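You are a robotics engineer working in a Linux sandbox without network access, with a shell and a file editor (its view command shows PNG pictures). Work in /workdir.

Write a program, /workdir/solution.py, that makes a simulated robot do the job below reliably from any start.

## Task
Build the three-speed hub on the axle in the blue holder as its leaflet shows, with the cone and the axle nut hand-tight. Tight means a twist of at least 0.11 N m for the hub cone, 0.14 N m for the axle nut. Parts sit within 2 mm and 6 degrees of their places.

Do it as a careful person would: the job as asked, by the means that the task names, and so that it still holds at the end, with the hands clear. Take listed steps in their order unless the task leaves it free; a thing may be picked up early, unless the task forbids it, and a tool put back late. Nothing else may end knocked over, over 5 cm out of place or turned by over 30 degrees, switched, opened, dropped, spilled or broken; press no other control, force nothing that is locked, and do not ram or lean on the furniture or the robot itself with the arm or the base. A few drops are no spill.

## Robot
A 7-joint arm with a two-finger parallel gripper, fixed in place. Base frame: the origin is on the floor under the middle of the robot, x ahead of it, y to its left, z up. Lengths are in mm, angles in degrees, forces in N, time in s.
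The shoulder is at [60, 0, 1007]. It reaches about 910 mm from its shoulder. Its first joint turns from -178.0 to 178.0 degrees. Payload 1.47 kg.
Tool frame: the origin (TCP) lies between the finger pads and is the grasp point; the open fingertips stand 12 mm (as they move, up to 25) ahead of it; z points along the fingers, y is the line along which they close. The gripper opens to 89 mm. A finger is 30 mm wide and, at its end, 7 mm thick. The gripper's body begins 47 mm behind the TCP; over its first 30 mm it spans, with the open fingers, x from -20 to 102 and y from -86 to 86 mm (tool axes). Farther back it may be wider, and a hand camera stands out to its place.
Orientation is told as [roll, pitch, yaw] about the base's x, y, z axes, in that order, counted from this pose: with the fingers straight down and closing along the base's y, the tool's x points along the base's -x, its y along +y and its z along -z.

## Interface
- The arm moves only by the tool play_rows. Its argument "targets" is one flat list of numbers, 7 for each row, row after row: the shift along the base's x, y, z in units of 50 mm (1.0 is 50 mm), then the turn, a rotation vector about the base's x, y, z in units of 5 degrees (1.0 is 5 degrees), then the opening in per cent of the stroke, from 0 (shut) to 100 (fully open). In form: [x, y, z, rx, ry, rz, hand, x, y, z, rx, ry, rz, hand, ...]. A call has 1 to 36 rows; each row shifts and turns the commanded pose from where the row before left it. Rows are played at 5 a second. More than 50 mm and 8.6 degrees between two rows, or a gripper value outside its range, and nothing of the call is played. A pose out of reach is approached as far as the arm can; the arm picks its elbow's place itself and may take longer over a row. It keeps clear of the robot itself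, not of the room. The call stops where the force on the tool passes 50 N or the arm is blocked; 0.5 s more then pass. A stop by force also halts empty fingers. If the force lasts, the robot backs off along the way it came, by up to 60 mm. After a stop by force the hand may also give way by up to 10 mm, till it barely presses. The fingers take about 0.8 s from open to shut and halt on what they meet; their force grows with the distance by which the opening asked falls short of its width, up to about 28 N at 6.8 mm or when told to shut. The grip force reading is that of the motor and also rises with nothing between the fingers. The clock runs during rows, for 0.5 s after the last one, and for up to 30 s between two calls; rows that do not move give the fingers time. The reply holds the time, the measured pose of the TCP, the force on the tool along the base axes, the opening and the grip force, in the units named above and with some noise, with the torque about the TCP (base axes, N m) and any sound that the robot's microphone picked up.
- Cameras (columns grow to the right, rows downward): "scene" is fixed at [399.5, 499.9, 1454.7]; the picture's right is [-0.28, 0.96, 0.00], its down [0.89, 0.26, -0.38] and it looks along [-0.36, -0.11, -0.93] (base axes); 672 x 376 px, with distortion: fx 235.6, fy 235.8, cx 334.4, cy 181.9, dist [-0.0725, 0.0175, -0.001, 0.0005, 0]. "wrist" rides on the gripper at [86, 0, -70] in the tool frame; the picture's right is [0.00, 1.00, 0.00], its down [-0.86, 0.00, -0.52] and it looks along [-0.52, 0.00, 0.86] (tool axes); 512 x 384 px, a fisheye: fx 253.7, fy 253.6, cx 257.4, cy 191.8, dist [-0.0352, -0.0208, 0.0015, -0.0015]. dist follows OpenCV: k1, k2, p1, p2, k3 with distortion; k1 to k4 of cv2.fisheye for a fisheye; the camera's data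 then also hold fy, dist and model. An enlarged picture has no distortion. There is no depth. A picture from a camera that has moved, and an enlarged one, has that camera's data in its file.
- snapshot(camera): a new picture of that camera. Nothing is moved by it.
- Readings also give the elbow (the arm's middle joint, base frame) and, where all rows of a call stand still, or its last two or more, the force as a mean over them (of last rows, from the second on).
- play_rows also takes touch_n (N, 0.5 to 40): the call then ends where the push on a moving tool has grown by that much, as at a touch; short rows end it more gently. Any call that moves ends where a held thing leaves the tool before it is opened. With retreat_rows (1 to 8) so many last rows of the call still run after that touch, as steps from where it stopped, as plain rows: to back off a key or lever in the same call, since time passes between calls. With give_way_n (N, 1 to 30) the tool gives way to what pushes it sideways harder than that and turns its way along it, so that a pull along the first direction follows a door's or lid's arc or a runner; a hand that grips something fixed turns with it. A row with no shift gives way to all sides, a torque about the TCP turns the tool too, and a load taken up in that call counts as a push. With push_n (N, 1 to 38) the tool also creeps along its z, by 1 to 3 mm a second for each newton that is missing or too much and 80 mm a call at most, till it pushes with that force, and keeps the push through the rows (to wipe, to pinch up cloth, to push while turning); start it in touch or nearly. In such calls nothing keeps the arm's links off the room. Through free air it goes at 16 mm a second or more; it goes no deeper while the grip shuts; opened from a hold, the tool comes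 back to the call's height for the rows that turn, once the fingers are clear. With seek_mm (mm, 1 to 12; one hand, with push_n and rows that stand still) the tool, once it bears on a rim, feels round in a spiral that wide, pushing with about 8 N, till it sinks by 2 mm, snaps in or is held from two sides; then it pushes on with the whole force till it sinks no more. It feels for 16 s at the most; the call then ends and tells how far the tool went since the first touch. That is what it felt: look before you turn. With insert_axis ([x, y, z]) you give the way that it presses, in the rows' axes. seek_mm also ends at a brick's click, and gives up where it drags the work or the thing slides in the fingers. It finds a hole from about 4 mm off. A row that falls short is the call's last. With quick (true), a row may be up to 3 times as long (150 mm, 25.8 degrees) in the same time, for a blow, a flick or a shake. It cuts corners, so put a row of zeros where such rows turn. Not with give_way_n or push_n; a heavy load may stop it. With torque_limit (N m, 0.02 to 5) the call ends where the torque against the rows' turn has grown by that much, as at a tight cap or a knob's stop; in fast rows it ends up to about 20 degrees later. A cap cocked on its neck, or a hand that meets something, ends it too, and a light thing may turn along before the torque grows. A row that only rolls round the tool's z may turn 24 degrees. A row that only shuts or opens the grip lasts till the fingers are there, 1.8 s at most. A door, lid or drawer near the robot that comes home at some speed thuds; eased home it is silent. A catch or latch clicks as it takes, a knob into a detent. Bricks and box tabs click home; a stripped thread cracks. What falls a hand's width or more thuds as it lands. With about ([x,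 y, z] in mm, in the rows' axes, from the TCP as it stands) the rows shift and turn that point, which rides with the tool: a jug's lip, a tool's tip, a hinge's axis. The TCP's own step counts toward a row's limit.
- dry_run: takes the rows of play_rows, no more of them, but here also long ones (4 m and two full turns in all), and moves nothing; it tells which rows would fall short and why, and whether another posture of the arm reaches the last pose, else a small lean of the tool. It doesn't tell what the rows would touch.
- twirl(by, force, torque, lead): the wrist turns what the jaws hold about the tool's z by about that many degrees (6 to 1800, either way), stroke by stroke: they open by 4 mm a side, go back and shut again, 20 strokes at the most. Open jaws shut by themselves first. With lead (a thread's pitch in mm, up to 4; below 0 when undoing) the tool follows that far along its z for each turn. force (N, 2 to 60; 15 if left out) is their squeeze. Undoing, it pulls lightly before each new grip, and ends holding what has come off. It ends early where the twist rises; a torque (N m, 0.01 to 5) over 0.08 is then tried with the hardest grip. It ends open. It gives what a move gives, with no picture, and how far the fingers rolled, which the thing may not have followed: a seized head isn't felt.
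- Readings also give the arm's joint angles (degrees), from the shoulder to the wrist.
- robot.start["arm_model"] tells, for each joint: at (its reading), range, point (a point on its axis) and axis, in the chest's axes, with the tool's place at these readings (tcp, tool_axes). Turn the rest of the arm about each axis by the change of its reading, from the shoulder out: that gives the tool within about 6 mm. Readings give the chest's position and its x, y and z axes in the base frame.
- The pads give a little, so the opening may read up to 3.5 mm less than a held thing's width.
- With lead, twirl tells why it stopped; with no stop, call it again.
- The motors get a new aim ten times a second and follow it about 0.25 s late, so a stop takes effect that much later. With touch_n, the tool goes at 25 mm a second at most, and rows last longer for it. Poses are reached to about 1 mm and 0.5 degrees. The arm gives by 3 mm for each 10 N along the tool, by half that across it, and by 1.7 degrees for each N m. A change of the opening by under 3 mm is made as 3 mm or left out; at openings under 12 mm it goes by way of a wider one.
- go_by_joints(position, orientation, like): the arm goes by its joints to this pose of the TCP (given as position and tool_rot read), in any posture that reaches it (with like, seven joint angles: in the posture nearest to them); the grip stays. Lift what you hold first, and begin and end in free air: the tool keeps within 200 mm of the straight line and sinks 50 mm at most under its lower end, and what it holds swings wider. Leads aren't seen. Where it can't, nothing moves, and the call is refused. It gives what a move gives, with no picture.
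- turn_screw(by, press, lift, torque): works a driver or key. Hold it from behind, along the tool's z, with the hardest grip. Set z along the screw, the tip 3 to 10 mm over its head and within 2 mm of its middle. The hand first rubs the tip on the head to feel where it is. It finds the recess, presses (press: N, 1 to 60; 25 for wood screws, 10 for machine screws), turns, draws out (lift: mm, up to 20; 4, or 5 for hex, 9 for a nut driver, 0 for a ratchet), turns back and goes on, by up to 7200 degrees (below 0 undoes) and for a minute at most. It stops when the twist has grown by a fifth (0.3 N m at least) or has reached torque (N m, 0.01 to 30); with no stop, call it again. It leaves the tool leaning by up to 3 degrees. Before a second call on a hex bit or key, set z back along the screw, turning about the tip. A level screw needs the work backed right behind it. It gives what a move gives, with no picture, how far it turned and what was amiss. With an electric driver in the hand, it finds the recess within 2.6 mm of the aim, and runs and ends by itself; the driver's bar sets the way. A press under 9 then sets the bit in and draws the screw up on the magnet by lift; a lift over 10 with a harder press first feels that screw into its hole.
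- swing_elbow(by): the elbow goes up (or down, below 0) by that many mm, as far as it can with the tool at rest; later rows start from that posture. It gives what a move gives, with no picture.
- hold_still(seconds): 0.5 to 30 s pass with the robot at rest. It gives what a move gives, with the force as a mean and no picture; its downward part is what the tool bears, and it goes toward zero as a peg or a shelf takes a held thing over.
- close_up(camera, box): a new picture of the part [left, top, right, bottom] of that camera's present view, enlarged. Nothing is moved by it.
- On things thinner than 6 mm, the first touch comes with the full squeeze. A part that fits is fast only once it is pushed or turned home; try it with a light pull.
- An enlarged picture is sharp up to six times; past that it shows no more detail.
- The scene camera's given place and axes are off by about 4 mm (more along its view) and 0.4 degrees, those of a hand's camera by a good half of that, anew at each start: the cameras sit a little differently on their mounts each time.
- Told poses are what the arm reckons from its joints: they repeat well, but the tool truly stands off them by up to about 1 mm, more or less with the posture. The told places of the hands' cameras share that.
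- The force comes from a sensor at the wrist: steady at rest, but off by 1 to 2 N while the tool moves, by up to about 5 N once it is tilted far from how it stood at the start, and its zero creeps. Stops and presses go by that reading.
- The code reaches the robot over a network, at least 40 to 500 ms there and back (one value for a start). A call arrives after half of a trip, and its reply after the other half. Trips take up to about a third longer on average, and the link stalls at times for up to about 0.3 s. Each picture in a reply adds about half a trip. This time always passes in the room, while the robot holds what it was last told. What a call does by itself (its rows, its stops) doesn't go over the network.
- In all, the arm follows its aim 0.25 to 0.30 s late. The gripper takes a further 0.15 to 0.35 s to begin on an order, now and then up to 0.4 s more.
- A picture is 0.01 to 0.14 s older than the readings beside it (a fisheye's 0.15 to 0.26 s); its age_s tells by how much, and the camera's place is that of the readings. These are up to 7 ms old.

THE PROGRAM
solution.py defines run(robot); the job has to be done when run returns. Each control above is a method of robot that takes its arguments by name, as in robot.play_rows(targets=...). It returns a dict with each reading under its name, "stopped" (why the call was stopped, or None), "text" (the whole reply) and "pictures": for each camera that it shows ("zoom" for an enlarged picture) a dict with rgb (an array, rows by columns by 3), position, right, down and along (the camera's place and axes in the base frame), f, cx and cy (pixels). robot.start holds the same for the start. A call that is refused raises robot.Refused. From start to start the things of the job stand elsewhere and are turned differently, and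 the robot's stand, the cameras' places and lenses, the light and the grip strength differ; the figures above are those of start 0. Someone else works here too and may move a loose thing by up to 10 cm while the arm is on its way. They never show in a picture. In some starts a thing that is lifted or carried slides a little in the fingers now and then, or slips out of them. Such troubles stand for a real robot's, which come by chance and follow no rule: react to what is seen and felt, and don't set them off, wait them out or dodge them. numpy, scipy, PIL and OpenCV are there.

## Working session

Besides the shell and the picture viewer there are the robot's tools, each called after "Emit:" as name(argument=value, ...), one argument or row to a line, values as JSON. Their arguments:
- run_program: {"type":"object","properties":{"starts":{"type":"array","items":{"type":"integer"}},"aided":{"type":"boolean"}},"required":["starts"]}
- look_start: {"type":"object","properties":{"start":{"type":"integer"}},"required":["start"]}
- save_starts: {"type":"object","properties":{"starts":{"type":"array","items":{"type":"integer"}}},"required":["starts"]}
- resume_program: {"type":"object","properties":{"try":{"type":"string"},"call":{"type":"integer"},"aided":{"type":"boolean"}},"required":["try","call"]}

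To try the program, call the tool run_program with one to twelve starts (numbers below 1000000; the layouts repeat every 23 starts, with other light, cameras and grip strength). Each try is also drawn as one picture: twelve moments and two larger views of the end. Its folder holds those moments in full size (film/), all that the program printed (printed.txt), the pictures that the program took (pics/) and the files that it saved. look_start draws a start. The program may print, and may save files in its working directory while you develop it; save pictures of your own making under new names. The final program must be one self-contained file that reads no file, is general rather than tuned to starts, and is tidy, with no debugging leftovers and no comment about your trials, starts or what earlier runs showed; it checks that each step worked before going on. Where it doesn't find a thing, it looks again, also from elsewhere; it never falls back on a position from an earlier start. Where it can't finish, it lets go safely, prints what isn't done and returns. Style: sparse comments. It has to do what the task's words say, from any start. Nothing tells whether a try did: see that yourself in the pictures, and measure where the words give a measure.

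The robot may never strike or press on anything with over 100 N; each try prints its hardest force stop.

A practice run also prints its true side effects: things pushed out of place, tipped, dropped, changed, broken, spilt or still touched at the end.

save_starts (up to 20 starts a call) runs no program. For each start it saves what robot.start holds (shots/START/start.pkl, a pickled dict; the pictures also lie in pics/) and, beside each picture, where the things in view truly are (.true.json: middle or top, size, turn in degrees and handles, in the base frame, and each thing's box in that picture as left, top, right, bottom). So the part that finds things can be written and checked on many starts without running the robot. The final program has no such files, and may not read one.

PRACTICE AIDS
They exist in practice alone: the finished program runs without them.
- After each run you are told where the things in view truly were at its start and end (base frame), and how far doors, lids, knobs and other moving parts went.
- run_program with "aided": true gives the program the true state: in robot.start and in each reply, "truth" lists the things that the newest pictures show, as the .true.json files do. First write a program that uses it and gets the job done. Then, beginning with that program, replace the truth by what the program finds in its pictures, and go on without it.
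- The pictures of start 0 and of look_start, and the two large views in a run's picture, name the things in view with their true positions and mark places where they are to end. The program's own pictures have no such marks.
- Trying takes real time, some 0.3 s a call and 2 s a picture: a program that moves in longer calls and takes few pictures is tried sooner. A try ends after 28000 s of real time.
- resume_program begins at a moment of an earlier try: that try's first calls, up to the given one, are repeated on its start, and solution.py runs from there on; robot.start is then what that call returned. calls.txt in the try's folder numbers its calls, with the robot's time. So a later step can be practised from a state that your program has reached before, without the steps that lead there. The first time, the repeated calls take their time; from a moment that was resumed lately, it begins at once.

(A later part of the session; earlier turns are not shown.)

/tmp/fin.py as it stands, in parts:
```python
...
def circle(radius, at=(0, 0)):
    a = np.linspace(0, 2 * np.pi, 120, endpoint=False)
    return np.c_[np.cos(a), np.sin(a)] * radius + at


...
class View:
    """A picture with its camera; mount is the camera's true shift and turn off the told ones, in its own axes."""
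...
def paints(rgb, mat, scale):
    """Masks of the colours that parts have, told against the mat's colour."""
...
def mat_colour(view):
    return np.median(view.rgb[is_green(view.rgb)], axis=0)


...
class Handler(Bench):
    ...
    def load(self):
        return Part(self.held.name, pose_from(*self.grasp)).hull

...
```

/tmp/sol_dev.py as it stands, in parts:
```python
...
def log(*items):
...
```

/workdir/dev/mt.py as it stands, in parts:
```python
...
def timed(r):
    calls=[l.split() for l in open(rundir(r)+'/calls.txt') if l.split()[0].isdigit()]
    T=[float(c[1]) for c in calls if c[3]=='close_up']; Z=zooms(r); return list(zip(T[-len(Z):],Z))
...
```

View /tmp/a.png

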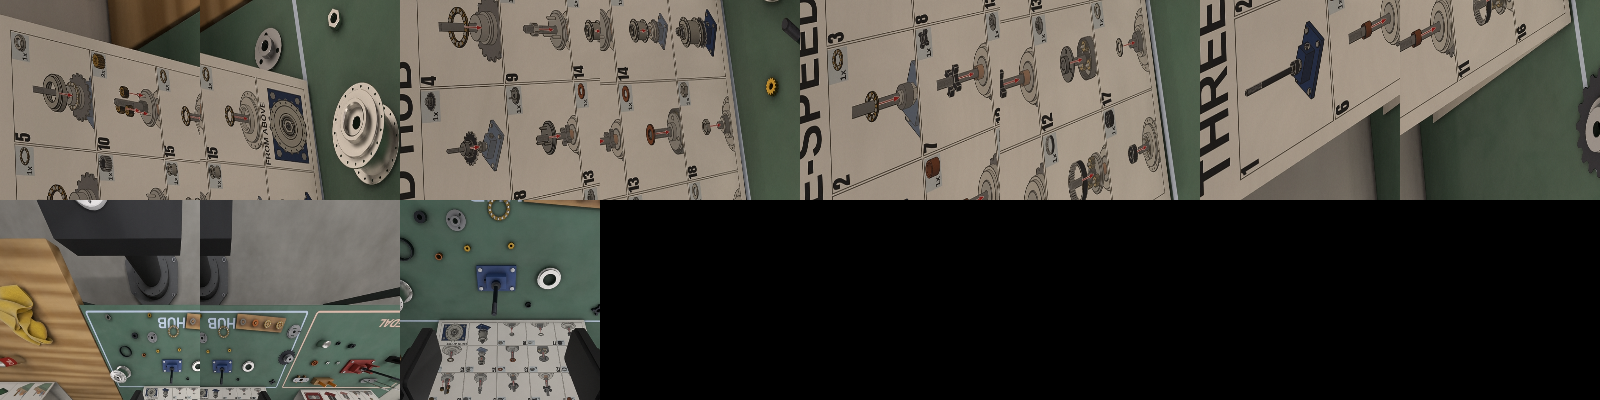

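Emit:
run_program(
  starts=[69,70,71,72,73,74,75,76,77,78,79,80],
)

```text
start 69: the program ran to its end; ended at 1271 s after 615 calls; force stops 0; side effects: none; picture: runs/047_start69/film.png
truly, at the start (base frame, mm): small ball cage middle [417.0, 605.0, 761.0], turned -98.0 degrees; sprocket driver middle [525.0, 671.0, 753.0], turned -114.0 degrees; large ball cage middle [590.0, 570.0, 743.0], turned 91.0 degrees; ball ring middle [690.0, 380.0, 747.0], turned -100.0 degrees; clutch sleeve middle [703.0, 222.0, 745.0], turned 151.0 degrees; sliding clutch middle [676.0, 510.0, 744.0], turned 27.0 degrees; planet carrier middle [575.0, 460.0, 751.0], turned -56.0 degrees; sun gear middle [648.0, 456.0, 744.0], turned -156.0 degrees; gear ring middle [538.0, 196.0, 746.0], turned 117.0 degrees; carrier cover middle [491.0, 359.0, 745.0], turned -55.0 degrees; thrust washer middle [405.0, 514.0, 760.0], turned -98.0 degrees; hub shell middle [654.0, 87.0, 774.0], turned -158.0 degrees; small ball cage middle [411.0, 560.0, 761.0], turned -98.0 degrees; lock washer middle [399.0, 469.0, 760.0], turned -98.0 degrees; hub cone middle [472.0, 296.0, 747.0], turned 66.0 degrees; axle nut middle [377.0, 241.0, 744.0], turned 100.0 degrees
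truly, at the end (base frame, mm): sprocket driver middle [590.0, 335.0, 795.0], turned -139.0 degrees; hub shell middle [589.0, 335.0, 835.0], turned -138.0 degrees; small ball cage middle [590.0, 335.0, 862.0], turned -121.0 degrees; lock washer middle [589.0, 336.0, 878.0], turned 42.0 degrees; hub cone middle [590.0, 335.0, 869.0], turned 43.0 degrees; axle nut middle [590.0, 335.0, 883.0], turned 90.0 degrees; hub leaflet middle [841.0, 324.0, 873.0], turned -89.0 degrees; long peg board middle [408.0, 537.0, 751.0], turned -98.0 degrees
hub shell: the part has shifted in the fingers
The hub cone stands a twist of 0.19 N m.
The axle nut stands a twist of 0.29 N m.
The hub is built; the cone and the axle nut are tight.

start 70: the program ran to its end; ended at 1206 s after 561 calls; force stops 0; side effects: none; picture: runs/047_start70/film.png
truly, at the start (base frame, mm): small ball cage middle [78.0, 549.0, 761.0], turned -39.0 degrees; sprocket driver middle [231.0, 378.0, 753.0], turned 40.0 degrees; large ball cage middle [51.0, 646.0, 743.0], turned 80.0 degrees; ball ring middle [235.0, 559.0, 747.0], turned -147.0 degrees; clutch sleeve middle [469.0, 485.0, 745.0], turned 87.0 degrees; sliding clutch middle [284.0, 655.0, 744.0], turned -100.0 degrees; planet carrier middle [254.0, 762.0, 751.0], turned -47.0 degrees; sun gear middle [357.0, 387.0, 744.0], turned 117.0 degrees; planet gear middle [426.0, 527.0, 744.0], turned 49.0 degrees; planet gear middle [482.0, 306.0, 744.0], turned -8.0 degrees; planet gear middle [412.0, 425.0, 744.0], turned 84.0 degrees; gear ring middle [371.0, 269.0, 746.0], turned -155.0 degrees; carrier cover middle [454.0, 366.0, 745.0], turned 34.0 degrees; thrust washer middle [149.0, 491.0, 760.0], turned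 -39.0 degrees; hub shell middle [596.0, 339.0, 774.0], turned 119.0 degrees; small ball cage middle [114.0, 520.0, 761.0], turned -39.0 degrees
truly, at the end (base frame, mm): sprocket driver middle [357.0, 478.0, 795.0], turned 30.0 degrees; hub shell middle [357.0, 477.0, 835.0], turned 144.0 degrees; small ball cage middle [358.0, 477.0, 862.0], turned -85.0 degrees; lock washer middle [358.0, 478.0, 878.0], turned -138.0 degrees; hub cone middle [357.0, 477.0, 869.0], turned 109.0 degrees; axle nut middle [357.0, 477.0, 883.0], turned 176.0 degrees; hub leaflet middle [548.0, 651.0, 873.0], turned -44.0 degrees; long peg board middle [132.0, 505.0, 751.0], turned -39.0 degrees
The hub cone stands a twist of 0.21 N m.
The axle nut stands a twist of 0.23 N m.
The hub is built; the cone and the axle nut are tight.

start 71: the program ran to its end; ended at 1164 s after 567 calls; force stops 0; side effects: none; picture: runs/047_start71/film.png
truly, at the start (base frame, mm): small ball cage middle [452.0, 82.0, 761.0], turned -53.0 degrees; sprocket driver middle [536.0, 136.0, 753.0], turned -114.0 degrees; large ball cage middle [346.0, 198.0, 743.0], turned 92.0 degrees; ball ring middle [688.0, 164.0, 747.0], turned 110.0 degrees; clutch sleeve middle [661.0, 311.0, 745.0], turned 132.0 degrees; sliding clutch middle [608.0, 76.0, 744.0], turned -109.0 degrees; planet carrier middle [597.0, 230.0, 751.0], turned -129.0 degrees; sun gear middle [460.0, 214.0, 744.0], turned 169.0 degrees; planet gear middle [645.0, 10.0, 744.0], turned -71.0 degrees; planet gear middle [808.0, 15.0, 744.0], turned -119.0 degrees; gear ring middle [779.0, -51.0, 746.0], turned 2.0 degrees; carrier cover middle [720.0, -108.0, 745.0], turned 40.0 degrees; thrust washer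 middle [508.0, 9.0, 760.0], turned -53.0 degrees; hub shell middle [848.0, -160.0, 774.0], turned -118.0 degrees; small ball cage middle [480.0, 45.0, 761.0], turned -53.0 degrees; lock washer middle [536.0, -28.0, 760.0], turned -53.0 degrees
truly, at the end (base frame, mm): sprocket driver middle [711.0, 53.0, 795.0], turned -128.0 degrees; ball ring middle [710.0, 53.0, 799.0], turned 90.0 degrees; hub shell middle [711.0, 53.0, 835.0], turned -102.0 degrees; small ball cage middle [710.0, 53.0, 862.0], turned -30.0 degrees; lock washer middle [711.0, 53.0, 878.0], turned -142.0 degrees; hub cone middle [711.0, 53.0, 869.0], turned 24.0 degrees; axle nut middle [711.0, 53.0, 883.0], turned 52.0 degrees; hub leaflet middle [915.0, 212.0, 873.0], turned -45.0 degrees; long peg board middle [494.0, 27.0, 751.0], turned -53.0 degrees
The hub cone stands a twist of 0.17 N m.
The axle nut stands a twist of 0.32 N m.
The hub is built; the cone and the axle nut are tight.

start 72: the program ran to its end; ended at 1668 s after 707 calls; force stops 0; side effects: none; picture: runs/047_start72/film.png
truly, at the start (base frame, mm): small ball cage middle [442.0, 428.0, 761.0], turned -92.0 degrees; sprocket driver middle [560.0, 537.0, 753.0], turned -176.0 degrees; large ball cage middle [487.0, 217.0, 743.0], turned 39.0 degrees; ball ring middle [617.0, 320.0, 747.0], turned 108.0 degrees; clutch sleeve middle [548.0, 386.0, 745.0], turned 175.0 degrees; sliding clutch middle [702.0, 375.0, 744.0], turned -112.0 degrees; planet carrier middle [693.0, 453.0, 751.0], turned 1.0 degrees; sun gear middle [506.0, 383.0, 744.0], turned 22.0 degrees; planet gear middle [446.0, 26.0, 744.0], turned 152.0 degrees; planet gear middle [380.0, 240.0, 744.0], turned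 3.0 degrees; planet gear middle [529.0, -18.0, 744.0], turned -179.0 degrees; gear ring middle [600.0, 58.0, 746.0], turned -39.0 degrees; carrier cover middle [695.0, 225.0, 745.0], turned -67.0 degrees; thrust washer middle [439.0, 336.0, 760.0], turned -92.0 degrees; hub shell middle [453.0, 100.0, 774.0], turned -25.0 degrees; small ball cage middle [440.0, 382.0, 761.0], turned -92.0 degrees
truly, at the end (base frame, mm): sprocket driver middle [590.0, 185.0, 795.0], turned 154.0 degrees; ball ring middle [590.0, 186.0, 799.0], turned 87.0 degrees; hub shell middle [590.0, 185.0, 835.0], turned -20.0 degrees; small ball cage middle [590.0, 186.0, 862.0], turned -128.0 degrees; lock washer middle [590.0, 185.0, 878.0], turned -84.0 degrees; hub cone middle [590.0, 185.0, 869.0], turned -99.0 degrees; axle nut middle [590.0, 185.0, 883.0], turned 127.0 degrees; hub leaflet middle [839.0, 185.0, 873.0], turned -90.0 degrees; long peg board middle [440.0, 359.0, 751.0], turned -92.0 degrees
The hub cone stands a twist of 0.15 N m.
The axle nut stands a twist of 0.22 N m.
The hub is built; the cone and the axle nut are tight.

start 73: the program ran to its end; ended at 1205 s after 565 calls; force stops 0; side effects: none; picture: runs/047_start73/film.png
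truly, at the start (base frame, mm): small ball cage middle [45.0, 554.0, 761.0], turned -46.0 degrees; sprocket driver middle [239.0, 766.0, 753.0], turned 48.0 degrees; large ball cage middle [113.0, 720.0, 743.0], turned 104.0 degrees; ball ring middle [384.0, 352.0, 747.0], turned -158.0 degrees; clutch sleeve middle [323.0, 270.0, 745.0], turned -44.0 degrees; sliding clutch middle [231.0, 550.0, 744.0], turned -9.0 degrees; planet carrier middle [207.0, 654.0, 751.0], turned 53.0 degrees; planet gear middle [429.0, 525.0, 744.0], turned -112.0 degrees; planet gear middle [269.0, 583.0, 744.0], turned 78.0 degrees; gear ring middle [300.0, 420.0, 746.0], turned -175.0 degrees; carrier cover middle [682.0, 415.0, 745.0], turned -73.0 degrees; thrust washer middle [109.0, 488.0, 760.0], turned -46.0 degrees; hub shell middle [480.0, 429.0, 774.0], turned -85.0 degrees; small ball cage middle [77.0, 521.0, 761.0], turned -46.0 degrees; lock washer middle [141.0, 455.0, 760.0], turned -46.0 degrees; hub cone middle [204.0, 406.0, 747.0], turned 46.0 degrees
truly, at the end (base frame, mm): sprocket driver middle [357.0, 477.0, 795.0], turned 32.0 degrees; hub shell middle [357.0, 477.0, 835.0], turned -73.0 degrees; small ball cage middle [357.0, 477.0, 862.0], turned -86.0 degrees; lock washer middle [357.0, 477.0, 878.0], turned 151.0 degrees; hub cone middle [357.0, 477.0, 869.0], turned 33.0 degrees; axle nut middle [357.0, 477.0, 883.0], turned 64.0 degrees; hub leaflet middle [531.0, 637.0, 873.0], turned -46.0 degrees; long peg board middle [93.0, 504.0, 751.0], turned -46.0 degrees
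The hub cone stands a twist of 0.17 N m.
The axle nut stands a twist of 0.22 N m.
The hub is built; the cone and the axle nut are tight.

start 74: the program ran to its end; ended at 785 s after 372 calls; force stops 0; side effects: none; picture: runs/047_start74/film.png
truly, at the start (base frame, mm): small ball cage middle [419.0, 461.0, 761.0], turned -84.0 degrees; sprocket driver middle [536.0, 410.0, 753.0], turned 12.0 degrees; large ball cage middle [468.0, 58.0, 743.0], turned -73.0 degrees; ball ring middle [665.0, 101.0, 747.0], turned 16.0 degrees; clutch sleeve middle [662.0, 270.0, 745.0], turned -84.0 degrees; sliding clutch middle [608.0, 276.0, 744.0], turned 41.0 degrees; planet carrier middle [770.0, 485.0, 751.0], turned 178.0 degrees; sun gear middle [528.0, 306.0, 744.0], turned -108.0 degrees; planet gear middle [438.0, 252.0, 744.0], turned -14.0 degrees; planet gear middle [671.0, 233.0, 744.0], turned 137.0 degrees; gear ring middle [559.0, -71.0, 746.0], turned 71.0 degrees; carrier cover middle [393.0, 116.0, 745.0], turned -51.0 degrees; thrust washer middle [428.0, 369.0, 760.0], turned -84.0 degrees; hub shell middle [669.0, -45.0, 774.0], turned -70.0 degrees; small ball cage middle [423.0, 415.0, 761.0], turned -84.0 degrees; lock washer middle [433.0, 323.0, 760.0], turned -84.0 degrees
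truly, at the end (base frame, mm): sprocket driver middle [590.0, 185.0, 795.0], turned -7.0 degrees; ball ring middle [591.0, 185.0, 799.0], turned 36.0 degrees; planet carrier middle [590.0, 185.0, 838.0], turned 175.0 degrees; gear ring middle [559.0, -71.0, 746.0], turned 71.0 degrees; carrier cover middle [393.0, 116.0, 745.0], turned -51.0 degrees; thrust washer middle [428.0, 369.0, 760.0], turned -84.0 degrees; hub shell middle [669.0, -45.0, 774.0], turned -70.0 degrees; small ball cage middle [423.0, 415.0, 761.0], turned -84.0 degrees; lock washer middle [433.0, 323.0, 760.0], turned -84.0 degrees; hub cone middle [484.0, 139.0, 747.0], turned 109.0 degrees; axle nut middle [525.0, 94.0, 744.0], turned -155.0 degrees; pedal dust cap middle [480.0, 615.0, 756.0], turned -90.0 degrees; race cup middle [570.0, 635.0, 745.0], turned -90.0 degrees; spindle nut middle [480.0, 690.0, 743.0], turned -90.0 degrees; rod nut middle [570.0, 700.0, 744.0], turned -90.0 degrees; pedal cone middle [490.0, 750.0, 747.0], turned -90.0 degrees
Stopped: the planet gear was not found. Not fitted: planet gear, planet gear, gear ring, carrier cover, thrust washer, hub shell, small ball cage, hub cone, lock washer, axle nut.

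start 75: the program ran to its end; ended at 1083 s after 526 calls; force stops 0; side effects: none; picture: runs/047_start75/film.png
truly, at the start (base frame, mm): small ball cage middle [362.0, 403.0, 761.0], turned -94.0 degrees; sprocket driver middle [494.0, 492.0, 753.0], turned 12.0 degrees; large ball cage middle [386.0, 192.0, 743.0], turned -82.0 degrees; ball ring middle [539.0, 314.0, 747.0], turned 139.0 degrees; clutch sleeve middle [483.0, 54.0, 745.0], turned 73.0 degrees; sliding clutch middle [636.0, 466.0, 744.0], turned -93.0 degrees; planet carrier middle [385.0, 478.0, 751.0], turned 64.0 degrees; planet gear middle [465.0, 121.0, 744.0], turned -59.0 degrees; planet gear middle [459.0, 219.0, 744.0], turned -132.0 degrees; planet gear middle [332.0, 104.0, 744.0], turned -125.0 degrees; gear ring middle [468.0, -28.0, 746.0], turned 75.0 degrees; carrier cover middle [408.0, 103.0, 745.0], turned -130.0 degrees; thrust washer middle [355.0, 311.0, 760.0], turned -94.0 degrees; hub shell middle [576.0, -72.0, 774.0], turned -136.0 degrees; small ball cage middle [359.0, 357.0, 761.0], turned -94.0 degrees; lock washer middle [352.0, 265.0, 760.0], turned -94.0 degrees
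truly, at the end (base frame, mm): sprocket driver middle [540.0, 185.0, 795.0], turned -16.0 degrees; ball ring middle [540.0, 185.0, 799.0], turned 117.0 degrees; hub shell middle [540.0, 184.0, 835.0], turned -107.0 degrees; small ball cage middle [540.0, 184.0, 862.0], turned -124.0 degrees; lock washer middle [540.0, 185.0, 878.0], turned -127.0 degrees; hub cone middle [540.0, 185.0, 869.0], turned -117.0 degrees; axle nut middle [540.0, 185.0, 883.0], turned -159.0 degrees; hub leaflet middle [769.0, 226.0, 873.0], turned -90.0 degrees; long peg board middle [357.0, 334.0, 751.0], turned -94.0 degrees
The hub cone stands a twist of 0.17 N m.
The axle nut stands a twist of 0.27 N m.
The hub is built; the cone and the axle nut are tight.

start 76: the program ran to its end; ended at 1196 s after 617 calls; force stops 0; side effects: none; picture: runs/047_start76/film.png
truly, at the start (base frame, mm): small ball cage middle [437.0, 610.0, 761.0], turned -90.0 degrees; sprocket driver middle [537.0, 472.0, 753.0], turned 154.0 degrees; large ball cage middle [428.0, 364.0, 743.0], turned 116.0 degrees; ball ring middle [646.0, 592.0, 747.0], turned 137.0 degrees; sliding clutch middle [551.0, 143.0, 744.0], turned -79.0 degrees; planet carrier middle [549.0, 685.0, 751.0], turned -118.0 degrees; sun gear middle [435.0, 693.0, 744.0], turned -169.0 degrees; gear ring middle [632.0, 411.0, 746.0], turned -179.0 degrees; carrier cover middle [669.0, 327.0, 745.0], turned 58.0 degrees; thrust washer middle [437.0, 518.0, 760.0], turned -90.0 degrees; hub shell middle [456.0, 142.0, 774.0], turned 173.0 degrees; small ball cage middle [437.0, 564.0, 761.0], turned -90.0 degrees; lock washer middle [436.0, 472.0, 760.0], turned -90.0 degrees; hub cone middle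 [399.0, 224.0, 747.0], turned 115.0 degrees
truly, at the end (base frame, mm): sprocket driver middle [590.0, 335.0, 795.0], turned 142.0 degrees; hub shell middle [590.0, 335.0, 835.0], turned -174.0 degrees; small ball cage middle [590.0, 335.0, 862.0], turned -112.0 degrees; lock washer middle [590.0, 336.0, 878.0], turned 151.0 degrees; hub cone middle [590.0, 335.0, 869.0], turned 114.0 degrees; axle nut middle [590.0, 335.0, 883.0], turned 91.0 degrees; hub leaflet middle [830.0, 345.0, 873.0], turned -95.0 degrees; long peg board middle [437.0, 540.0, 751.0], turned -90.0 degrees
ball ring: the part slipped from the fingers
The hub cone stands a twist of 0.20 N m.
The axle nut stands a twist of 0.27 N m.
The hub is built; the cone and the axle nut are tight.

start 77: the program ran to its end; ended at 1102 s after 522 calls; force stops 0; side effects: none; picture: runs/047_start77/film.png
truly, at the start (base frame, mm): small ball cage middle [567.0, 42.0, 761.0], turned -134.0 degrees; sprocket driver middle [673.0, -35.0, 753.0], turned 176.0 degrees; large ball cage middle [361.0, -144.0, 743.0], turned -117.0 degrees; ball ring middle [626.0, -279.0, 747.0], turned 137.0 degrees; clutch sleeve middle [871.0, -143.0, 745.0], turned 88.0 degrees; sliding clutch middle [704.0, 68.0, 744.0], turned 140.0 degrees; planet carrier middle [774.0, -103.0, 751.0], turned 136.0 degrees; planet gear middle [333.0, -392.0, 744.0], turned -141.0 degrees; planet gear middle [395.0, -227.0, 744.0], turned -142.0 degrees; planet gear middle [309.0, -323.0, 744.0], turned 35.0 degrees; gear ring middle [264.0, -373.0, 746.0], turned -104.0 degrees; carrier cover middle [445.0, -182.0, 745.0], turned -179.0 degrees; thrust washer middle [503.0, -24.0, 760.0], turned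 -134.0 degrees; hub shell middle [403.0, -426.0, 774.0], turned 13.0 degrees; small ball cage middle [535.0, 9.0, 761.0], turned -134.0 degrees; lock washer middle [471.0, -57.0, 760.0], turned -134.0 degrees
truly, at the end (base frame, mm): sprocket driver middle [513.0, -251.0, 795.0], turned 150.0 degrees; hub shell middle [512.0, -252.0, 835.0], turned 35.0 degrees; small ball cage middle [512.0, -252.0, 862.0], turned -178.0 degrees; lock washer middle [513.0, -251.0, 878.0], turned -178.0 degrees; hub cone middle [513.0, -251.0, 869.0], turned 108.0 degrees; axle nut middle [513.0, -251.0, 883.0], turned -92.0 degrees; hub leaflet middle [701.0, -429.0, 873.0], turned -136.0 degrees; long peg board middle [519.0, -7.0, 751.0], turned -134.0 degrees
The hub cone stands a twist of 0.17 N m.
The axle nut stands a twist of 0.23 N m.
The hub is built; the cone and the axle nut are tight.

start 78: the program ran to its end; ended at 900 s after 398 calls; force stops 0; side effects: none; picture: runs/047_start78/film.png
truly, at the start (base frame, mm): small ball cage middle [579.0, 46.0, 761.0], turned -135.0 degrees; sprocket driver middle [759.0, -42.0, 753.0], turned -153.0 degrees; large ball cage middle [580.0, -104.0, 743.0], turned -173.0 degrees; ball ring middle [700.0, 138.0, 747.0], turned -5.0 degrees; clutch sleeve middle [492.0, -165.0, 745.0], turned -105.0 degrees; sliding clutch middle [582.0, -306.0, 744.0], turned -120.0 degrees; planet carrier middle [844.0, -107.0, 751.0], turned 169.0 degrees; planet gear middle [441.0, -173.0, 744.0], turned 164.0 degrees; planet gear middle [526.0, -137.0, 744.0], turned 113.0 degrees; planet gear middle [420.0, -201.0, 744.0], turned 75.0 degrees; gear ring middle [341.0, -230.0, 746.0], turned 65.0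 degrees; carrier cover middle [666.0, -240.0, 745.0], turned 81.0 degrees; thrust washer middle [514.0, -20.0, 760.0], turned -135.0 degrees; hub shell middle [368.0, -377.0, 774.0], turned -162.0 degrees; small ball cage middle [547.0, 13.0, 761.0], turned -135.0 degrees; lock washer middle [482.0, -52.0, 760.0], turned -135.0 degrees
truly, at the end (base frame, mm): sprocket driver middle [548.0, -216.0, 795.0], turned -177.0 degrees; ball ring middle [549.0, -216.0, 799.0], turned -31.0 degrees; planet carrier middle [548.0, -216.0, 838.0], turned 126.0 degrees; sun gear middle [548.0, -216.0, 838.0], turned 111.0 degrees; planet gear middle [535.0, -210.0, 847.0], turned -157.0 degrees; planet gear middle [560.0, -207.0, 838.0], turned 170.0 degrees; planet gear middle [535.0, -210.0, 838.0], turned 74.0 degrees; gear ring middle [341.0, -230.0, 746.0], turned 65.0 degrees; carrier cover middle [666.0, -240.0, 745.0], turned 81.0 degrees; thrust washer middle [514.0, -20.0, 760.0], turned -135.0 degrees; hub shell middle [368.0, -377.0, 774.0], turned -162.0 degrees; small ball cage middle [547.0, 13.0, 761.0], turned -135.0 degrees; lock washer middle [482.0, -52.0, 760.0], turned -135.0 degrees; hub cone middle [364.0, -120.0, 747.0], turned 144.0 degrees; axle nut middle [510.0, -304.0, 744.0], turned 139.0 degrees; hub leaflet middle [735.0, -389.0, 873.0], turned -135.0 degrees
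planet carrier: the part is not where it was
Stopped: the hand cannot get at the planet gear. Not fitted: planet gear, planet gear, gear ring, carrier cover, thrust washer, hub shell, small ball cage, hub cone, lock washer, axle nut.

start 79: the program ran to its end; ended at 1330 s after 655 calls; force stops 0; side effects: none; picture: runs/047_start79/film.png
truly, at the start (base frame, mm): small ball cage middle [616.0, 97.0, 761.0], turned -135.0 degrees; sprocket driver middle [672.0, -214.0, 753.0], turned 76.0 degrees; large ball cage middle [663.0, -31.0, 743.0], turned 26.0 degrees; ball ring middle [783.0, -37.0, 747.0], turned 42.0 degrees; sliding clutch middle [589.0, -323.0, 744.0], turned -98.0 degrees; planet carrier middle [742.0, 113.0, 751.0], turned 132.0 degrees; sun gear middle [483.0, -155.0, 744.0], turned 6.0 degrees; planet gear middle [208.0, -305.0, 744.0], turned -79.0 degrees; planet gear middle [469.0, -98.0, 744.0], turned 69.0 degrees; planet gear middle [523.0, -141.0, 744.0], turned -73.0 degrees; gear ring middle [422.0, -132.0, 746.0], turned -115.0 degrees; carrier cover middle [734.0, -131.0, 745.0], turned -26.0 degrees; thrust washer middle [551.0, 33.0, 760.0], turned -135.0 degrees; hub shell middle [383.0, -269.0, 774.0], turned -146.0 degrees; small ball cage middle [584.0, 65.0, 761.0], turned -135.0 degrees; lock washer middle [518.0, 0.0, 760.0], turned -135.0 degrees
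truly, at the end (base frame, mm): sprocket driver middle [548.0, -216.0, 795.0], turned 73.0 degrees; hub shell middle [548.0, -216.0, 835.0], turned -130.0 degrees; small ball cage middle [548.0, -216.0, 862.0], turned -166.0 degrees; lock washer middle [548.0, -216.0, 878.0], turned 160.0 degrees; hub cone middle [548.0, -216.0, 869.0], turned -173.0 degrees; axle nut middle [548.0, -216.0, 883.0], turned 37.0 degrees; hub leaflet middle [746.0, -384.0, 873.0], turned -135.0 degrees; long peg board middle [567.0, 49.0, 751.0], turned -135.0 degrees
sprocket driver: the part is not where it was
sliding clutch: the part has shifted in the fingers
The hub cone stands a twist of 0.19 N m.
The axle nut stands a twist of 0.24 N m.
The hub is built; the cone and the axle nut are tight.

start 80: the program ran to its end; ended at 1332 s after 605 calls; force stops 0; side effects: none; picture: runs/047_start80/film.png
truly, at the start (base frame, mm): small ball cage middle [447.0, 407.0, 761.0], turned -75.0 degrees; sprocket driver middle [434.0, 510.0, 753.0], turned 92.0 degrees; large ball cage middle [704.0, 514.0, 743.0], turned -80.0 degrees; ball ring middle [575.0, 365.0, 747.0], turned -112.0 degrees; clutch sleeve middle [561.0, 428.0, 745.0], turned 26.0 degrees; sliding clutch middle [455.0, 116.0, 744.0], turned 76.0 degrees; planet carrier middle [679.0, 373.0, 751.0], turned 131.0 degrees; sun gear middle [513.0, 484.0, 744.0], turned 73.0 degrees; planet gear middle [443.0, 31.0, 744.0], turned -155.0 degrees; planet gear middle [647.0, 307.0, 744.0], turned -100.0 degrees; planet gear middle [567.0, -36.0, 744.0], turned 24.0 degrees; gear ring middle [684.0, 213.0, 746.0], turned 80.0 degrees; carrier cover middle [547.0, 80.0, 745.0], turned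 -57.0 degrees; thrust washer middle [471.0, 318.0, 760.0], turned -75.0 degrees; hub shell middle [673.0, -76.0, 774.0], turned 158.0 degrees; small ball cage middle [459.0, 362.0, 761.0], turned -75.0 degrees
truly, at the end (base frame, mm): sprocket driver middle [590.0, 185.0, 795.0], turned 59.0 degrees; hub shell middle [590.0, 185.0, 835.0], turned -176.0 degrees; small ball cage middle [590.0, 185.0, 862.0], turned -129.0 degrees; lock washer middle [590.0, 186.0, 878.0], turned -121.0 degrees; hub cone middle [590.0, 185.0, 869.0], turned 28.0 degrees; axle nut middle [590.0, 185.0, 883.0], turned 64.0 degrees; hub leaflet middle [839.0, 185.0, 873.0], turned -90.0 degrees; long peg board middle [465.0, 340.0, 751.0], turned -75.0 degrees
planet gear: the part has shifted in the fingers
The hub cone stands a twist of 0.21 N m.
The axle nut stands a twist of 0.35 N m.
The hub is built; the cone and the axle nut are tight.
```

```bash
cd /workdir/dev; cat mm.py mt.py | head -30; for s in 74 78 72; do echo == $s; awk '$4=="close_up"{printf "%s:%d ", $1, $2}' ../runs/047_start$s/calls.txt | cut -c1-1500; echo; done; head -5 ../runs/047_start74/calls.txt
```

```text
"""mm.py cols size RUN:T0:T1 ... : montage over several runs"""
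from mt import *
ims=[]
for a in sys.argv[3:]:
    r,t0,t1=a.split(':')
    for t,f in timed(r):
        if float(t0)<=t<=float(t1):
            im=load(f)['rgb'][::-1,::-1].copy(); cv2.putText(im,r.split('start')[-1]+' '+str(t),(5,30),0,1,(255,255,0),2); ims.append(im)
montage(ims,int(sys.argv[1]),'/tmp/a.png',int(sys.argv[2]))
"""mt.py RUN T0 T1 [cols size]: montage of the zoom pictures taken between two times"""
from lib import *
def timed(r):
    calls=[l.split() for l in open(rundir(r)+'/calls.txt') if l.split()[0].isdigit()]
    T=[float(c[1]) for c in calls if c[3]=='close_up']; Z=zooms(r); return list(zip(T[-len(Z):],Z))
if __name__=='__main__':
    ims=[]
    for t,f in timed(sys.argv[1]):
        if float(sys.argv[2])<=t<=float(sys.argv[3]):
            im=load(f)['rgb'][::-1,::-1].copy(); cv2.putText(im,str(t),(5,30),0,1,(255,255,0),2); ims.append(im)
    montage(ims,int((sys.argv[4:]+[6])[0]),'/tmp/a.png',int((sys.argv[5:]+[280])[0]))
== 74
3:5 5:13 7:16 9:20 11:24 13:28 19:40 21:42 23:44 25:46 27:48 29:50 31:53 33:55 35:81 40:88 43:93 52:111 54:114 59:122 62:127 73:148 75:154 80:161 83:166 92:190 94:195 99:202 102:206 112:232 114:235 119:243 122:248 132:267 134:270 139:277 142:281 152:300 154:305 159:312 166:326 171:333 174:338 182:354 184:358 189:364 192:369 204:387 206:389 211:396 214:401 223:417 227:424 232:431 235:436 243:453 245:457 247:459 249:464 251:466 253:472 255:476 257:482 259:488 261:495 263:500 265:508 267:513 269:521 271:531 273:539 275:548 277:557 279:570 284:577 287:581 300:604 311:624 322:645 336:670 338:674 340:677 342:681 344:683 346:689 348:694 350:700 352:706 354:712 356:718 358:726 360:731 362:739 364:748 366:757 368:766 370:775 

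== 78
3:5 5:14 7:18 9:22 11:26 13:31 19:45 21:48 23:51 25:53 27:56 29:59 31:62 33:64 35:90 40:98 43:106 50:122 52:127 57:135 60:143 73:170 75:175 80:183 83:188 94:217 96:226 101:234 104:242 112:267 114:271 119:279 122:284 132:305 134:311 139:318 142:326 155:351 157:357 161:363 163:367 165:370 170:379 177:393 182:401 185:408 194:427 198:437 203:445 206:452 216:469 218:474 223:483 230:498 235:506 238:512 245:527 247:531 252:539 255:544 262:561 264:567 266:570 268:575 270:578 272:584 274:590 276:596 278:603 280:610 282:616 284:625 286:630 288:639 290:648 292:658 294:667 296:677 298:688 300:692 302:704 307:712 310:717 324:743 337:769 348:793 368:829 388:864 390:870 392:873 394:878 396:881 

== 72
3:6 5:16 7:20 9:25 11:30 13:36 19:51 21:55 23:58 25:62 27:65 29:68 31:72 33:75 35:101 40:111 43:118 52:142 54:148 59:159 66:173 71:183 74:191 87:221 89:228 94:237 97:243 113:284 115:291 120:300 123:306 135:341 137:346 142:356 145:362 157:390 159:396 164:406 171:421 176:431 179:438 194:473 196:479 201:489 208:505 213:515 216:523 223:541 225:546 230:556 233:563 240:579 242:584 247:593 250:600 260:622 262:627 267:637 270:645 279:669 281:675 286:686 289:692 300:721 302:727 307:736 310:742 322:769 324:774 329:783 332:790 345:818 347:823 352:833 355:840 363:859 365:864 370:873 373:879 382:904 384:909 389:918 392:925 399:938 401:942 406:952 409:958 421:981 510:1188 512:1194 517:1204 520:1210 527:1222 529:1228 534:1237 537:1244 545:1258 653:1545 706:1665 

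1 3.6 s go_by_joints
2 5.2 s play_rows
3 5.3 s close_up
4 13.4 s play_rows
5 13.4 s close_up
```

```bash
cd /workdir/dev; python3 mm.py 6 270 047_start74:357:359 047_start74:388:390 047_start74:400:467 047_start78:436:438 047_start78:473:475 047_start78:511:579
```

```text
(no output)
```

View /tmp/a.png

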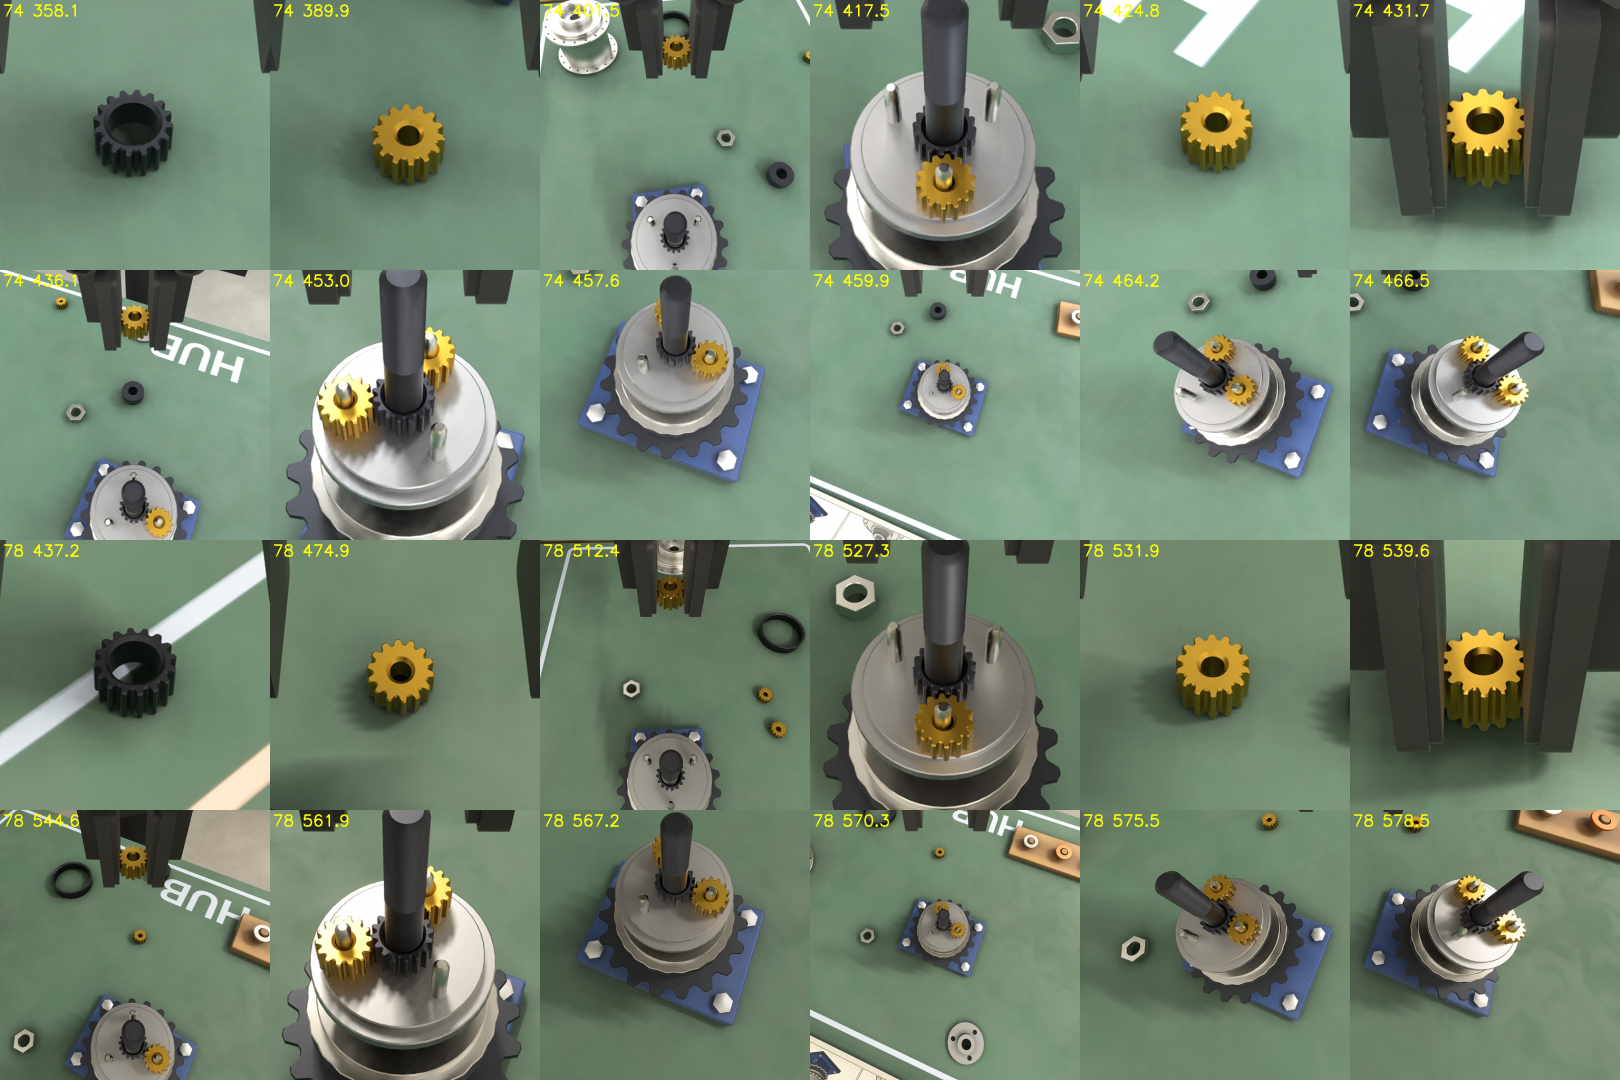

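```bash
cd /workdir/dev; cat > x21.py <<'E'
from mt import *
for r,t,(u,v) in (('047_start74',453,(75,133)),('047_start78',561.9,(73,130))):
    f=min(timed(r),key=lambda z:abs(z[0]-t))[1]; rgb=load(f)['rgb'][::-1,::-1].copy()
    mat=mat_colour(View(load(timed(r)[0][1]))); m=paints(rgb,mat,7)['gold']
    px=np.int32(circle(33,np.array((u,v))*512/270)); ring=rgb[px[:,1],px[:,0]]
    print(r,'gold share',m[px[:,1],px[:,0]].mean().round(2),'median rgb',np.median(ring,0),'mat',mat)
E
python3 x21.py; cd ../runs; python3 - <<'E'
import glob,re,collections,numpy as np
T=collections.defaultdict(list)
for d in sorted(glob.glob('036_*')+glob.glob('044_*')+glob.glob('046_*')):
    for l in open(d+'/log.txt'):
        if l.startswith('STEP'): name=' '.join(l.split()[1:-1])
        if l.startswith('inspect'): T[name].append(list(map(float,re.findall(r'-?\d+\.\d+',l)))[:2])
for k,v in T.items():
    v=np.array(v); i=np.argsort(v[:,1])[:3]; print('%-20s n%d score>=%.2f  lowest colours:'%(k,len(v),v[:,0].min()),' '.join('%.2f(%.2f)'%(v[j,1],v[j,0]) for j in i))
E
cd ../dev; python3 mm.py 4 330 047_start72:1187:1189 047_start72:1257:1700
```

```text
047_start74 gold share 0.43 median rgb [255.  254.  160.5] mat [129. 162. 138.]
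047_start78 gold share 0.18 median rgb [255.  255.  213.5] mat [113. 137. 109.]
0 small ball cage    n34 score>=0.75  lowest colours: 0.77(0.78) 0.77(0.79) 0.77(0.79)
1 sprocket driver    n34 score>=0.56  lowest colours: 1.00(0.64) 1.00(0.58) 1.00(0.61)
2 large ball cage    n34 score>=0.57  lowest colours: 0.67(0.59) 0.67(0.59) 0.67(0.61)
3 ball ring          n34 score>=0.58  lowest colours: 0.99(0.61) 1.00(0.60) 1.00(0.60)
4 clutch sleeve      n34 score>=0.68  lowest colours: 0.95(0.68) 0.96(0.68) 0.98(0.68)
5 sliding clutch     n34 score>=0.54  lowest colours: 0.95(0.54) 0.95(0.56) 0.96(0.57)
6 planet carrier     n34 score>=0.55  lowest colours: 0.92(0.61) 0.93(0.61) 0.94(0.65)
7 sun gear           n34 score>=0.32  lowest colours: 0.99(0.46) 0.99(0.35) 0.99(0.36)
8 planet gear        n34 score>=0.30  lowest colours: 0.88(0.40) 0.92(0.46) 0.95(0.44)
9 planet gear        n34 score>=0.33  lowest colours: 0.72(0.47) 0.86(0.33) 0.89(0.45)
10 planet gear       n34 score>=0.33  lowest colours: 0.95(0.39) 0.96(0.51) 0.96(0.49)
11 gear ring         n34 score>=0.47  lowest colours: 0.98(0.50) 0.99(0.51) 0.99(0.50)
12 carrier cover     n34 score>=0.60  lowest colours: 0.92(0.63) 0.93(0.61) 0.93(0.62)
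13 thrust washer     n34 score>=0.67  lowest colours: 0.68(0.69) 0.82(0.67) 0.89(0.68)
14 hub shell         n34 score>=0.49  lowest colours: 0.95(0.60) 0.95(0.59) 0.96(0.49)
15 small ball cage   n34 score>=0.42  lowest colours: 0.83(0.59) 0.83(0.52) 0.84(0.52)
16 hub cone          n68 score>=0.45  lowest colours: 1.00(0.54) 1.00(0.48) 1.00(0.52)
17 lock washer       n34 score>=0.60  lowest colours: 0.78(0.64) 0.78(0.62) 0.79(0.67)
18 axle nut          n68 score>=0.37  lowest colours: 1.00(0.62) 1.00(0.46) 1.00(0.61)
```

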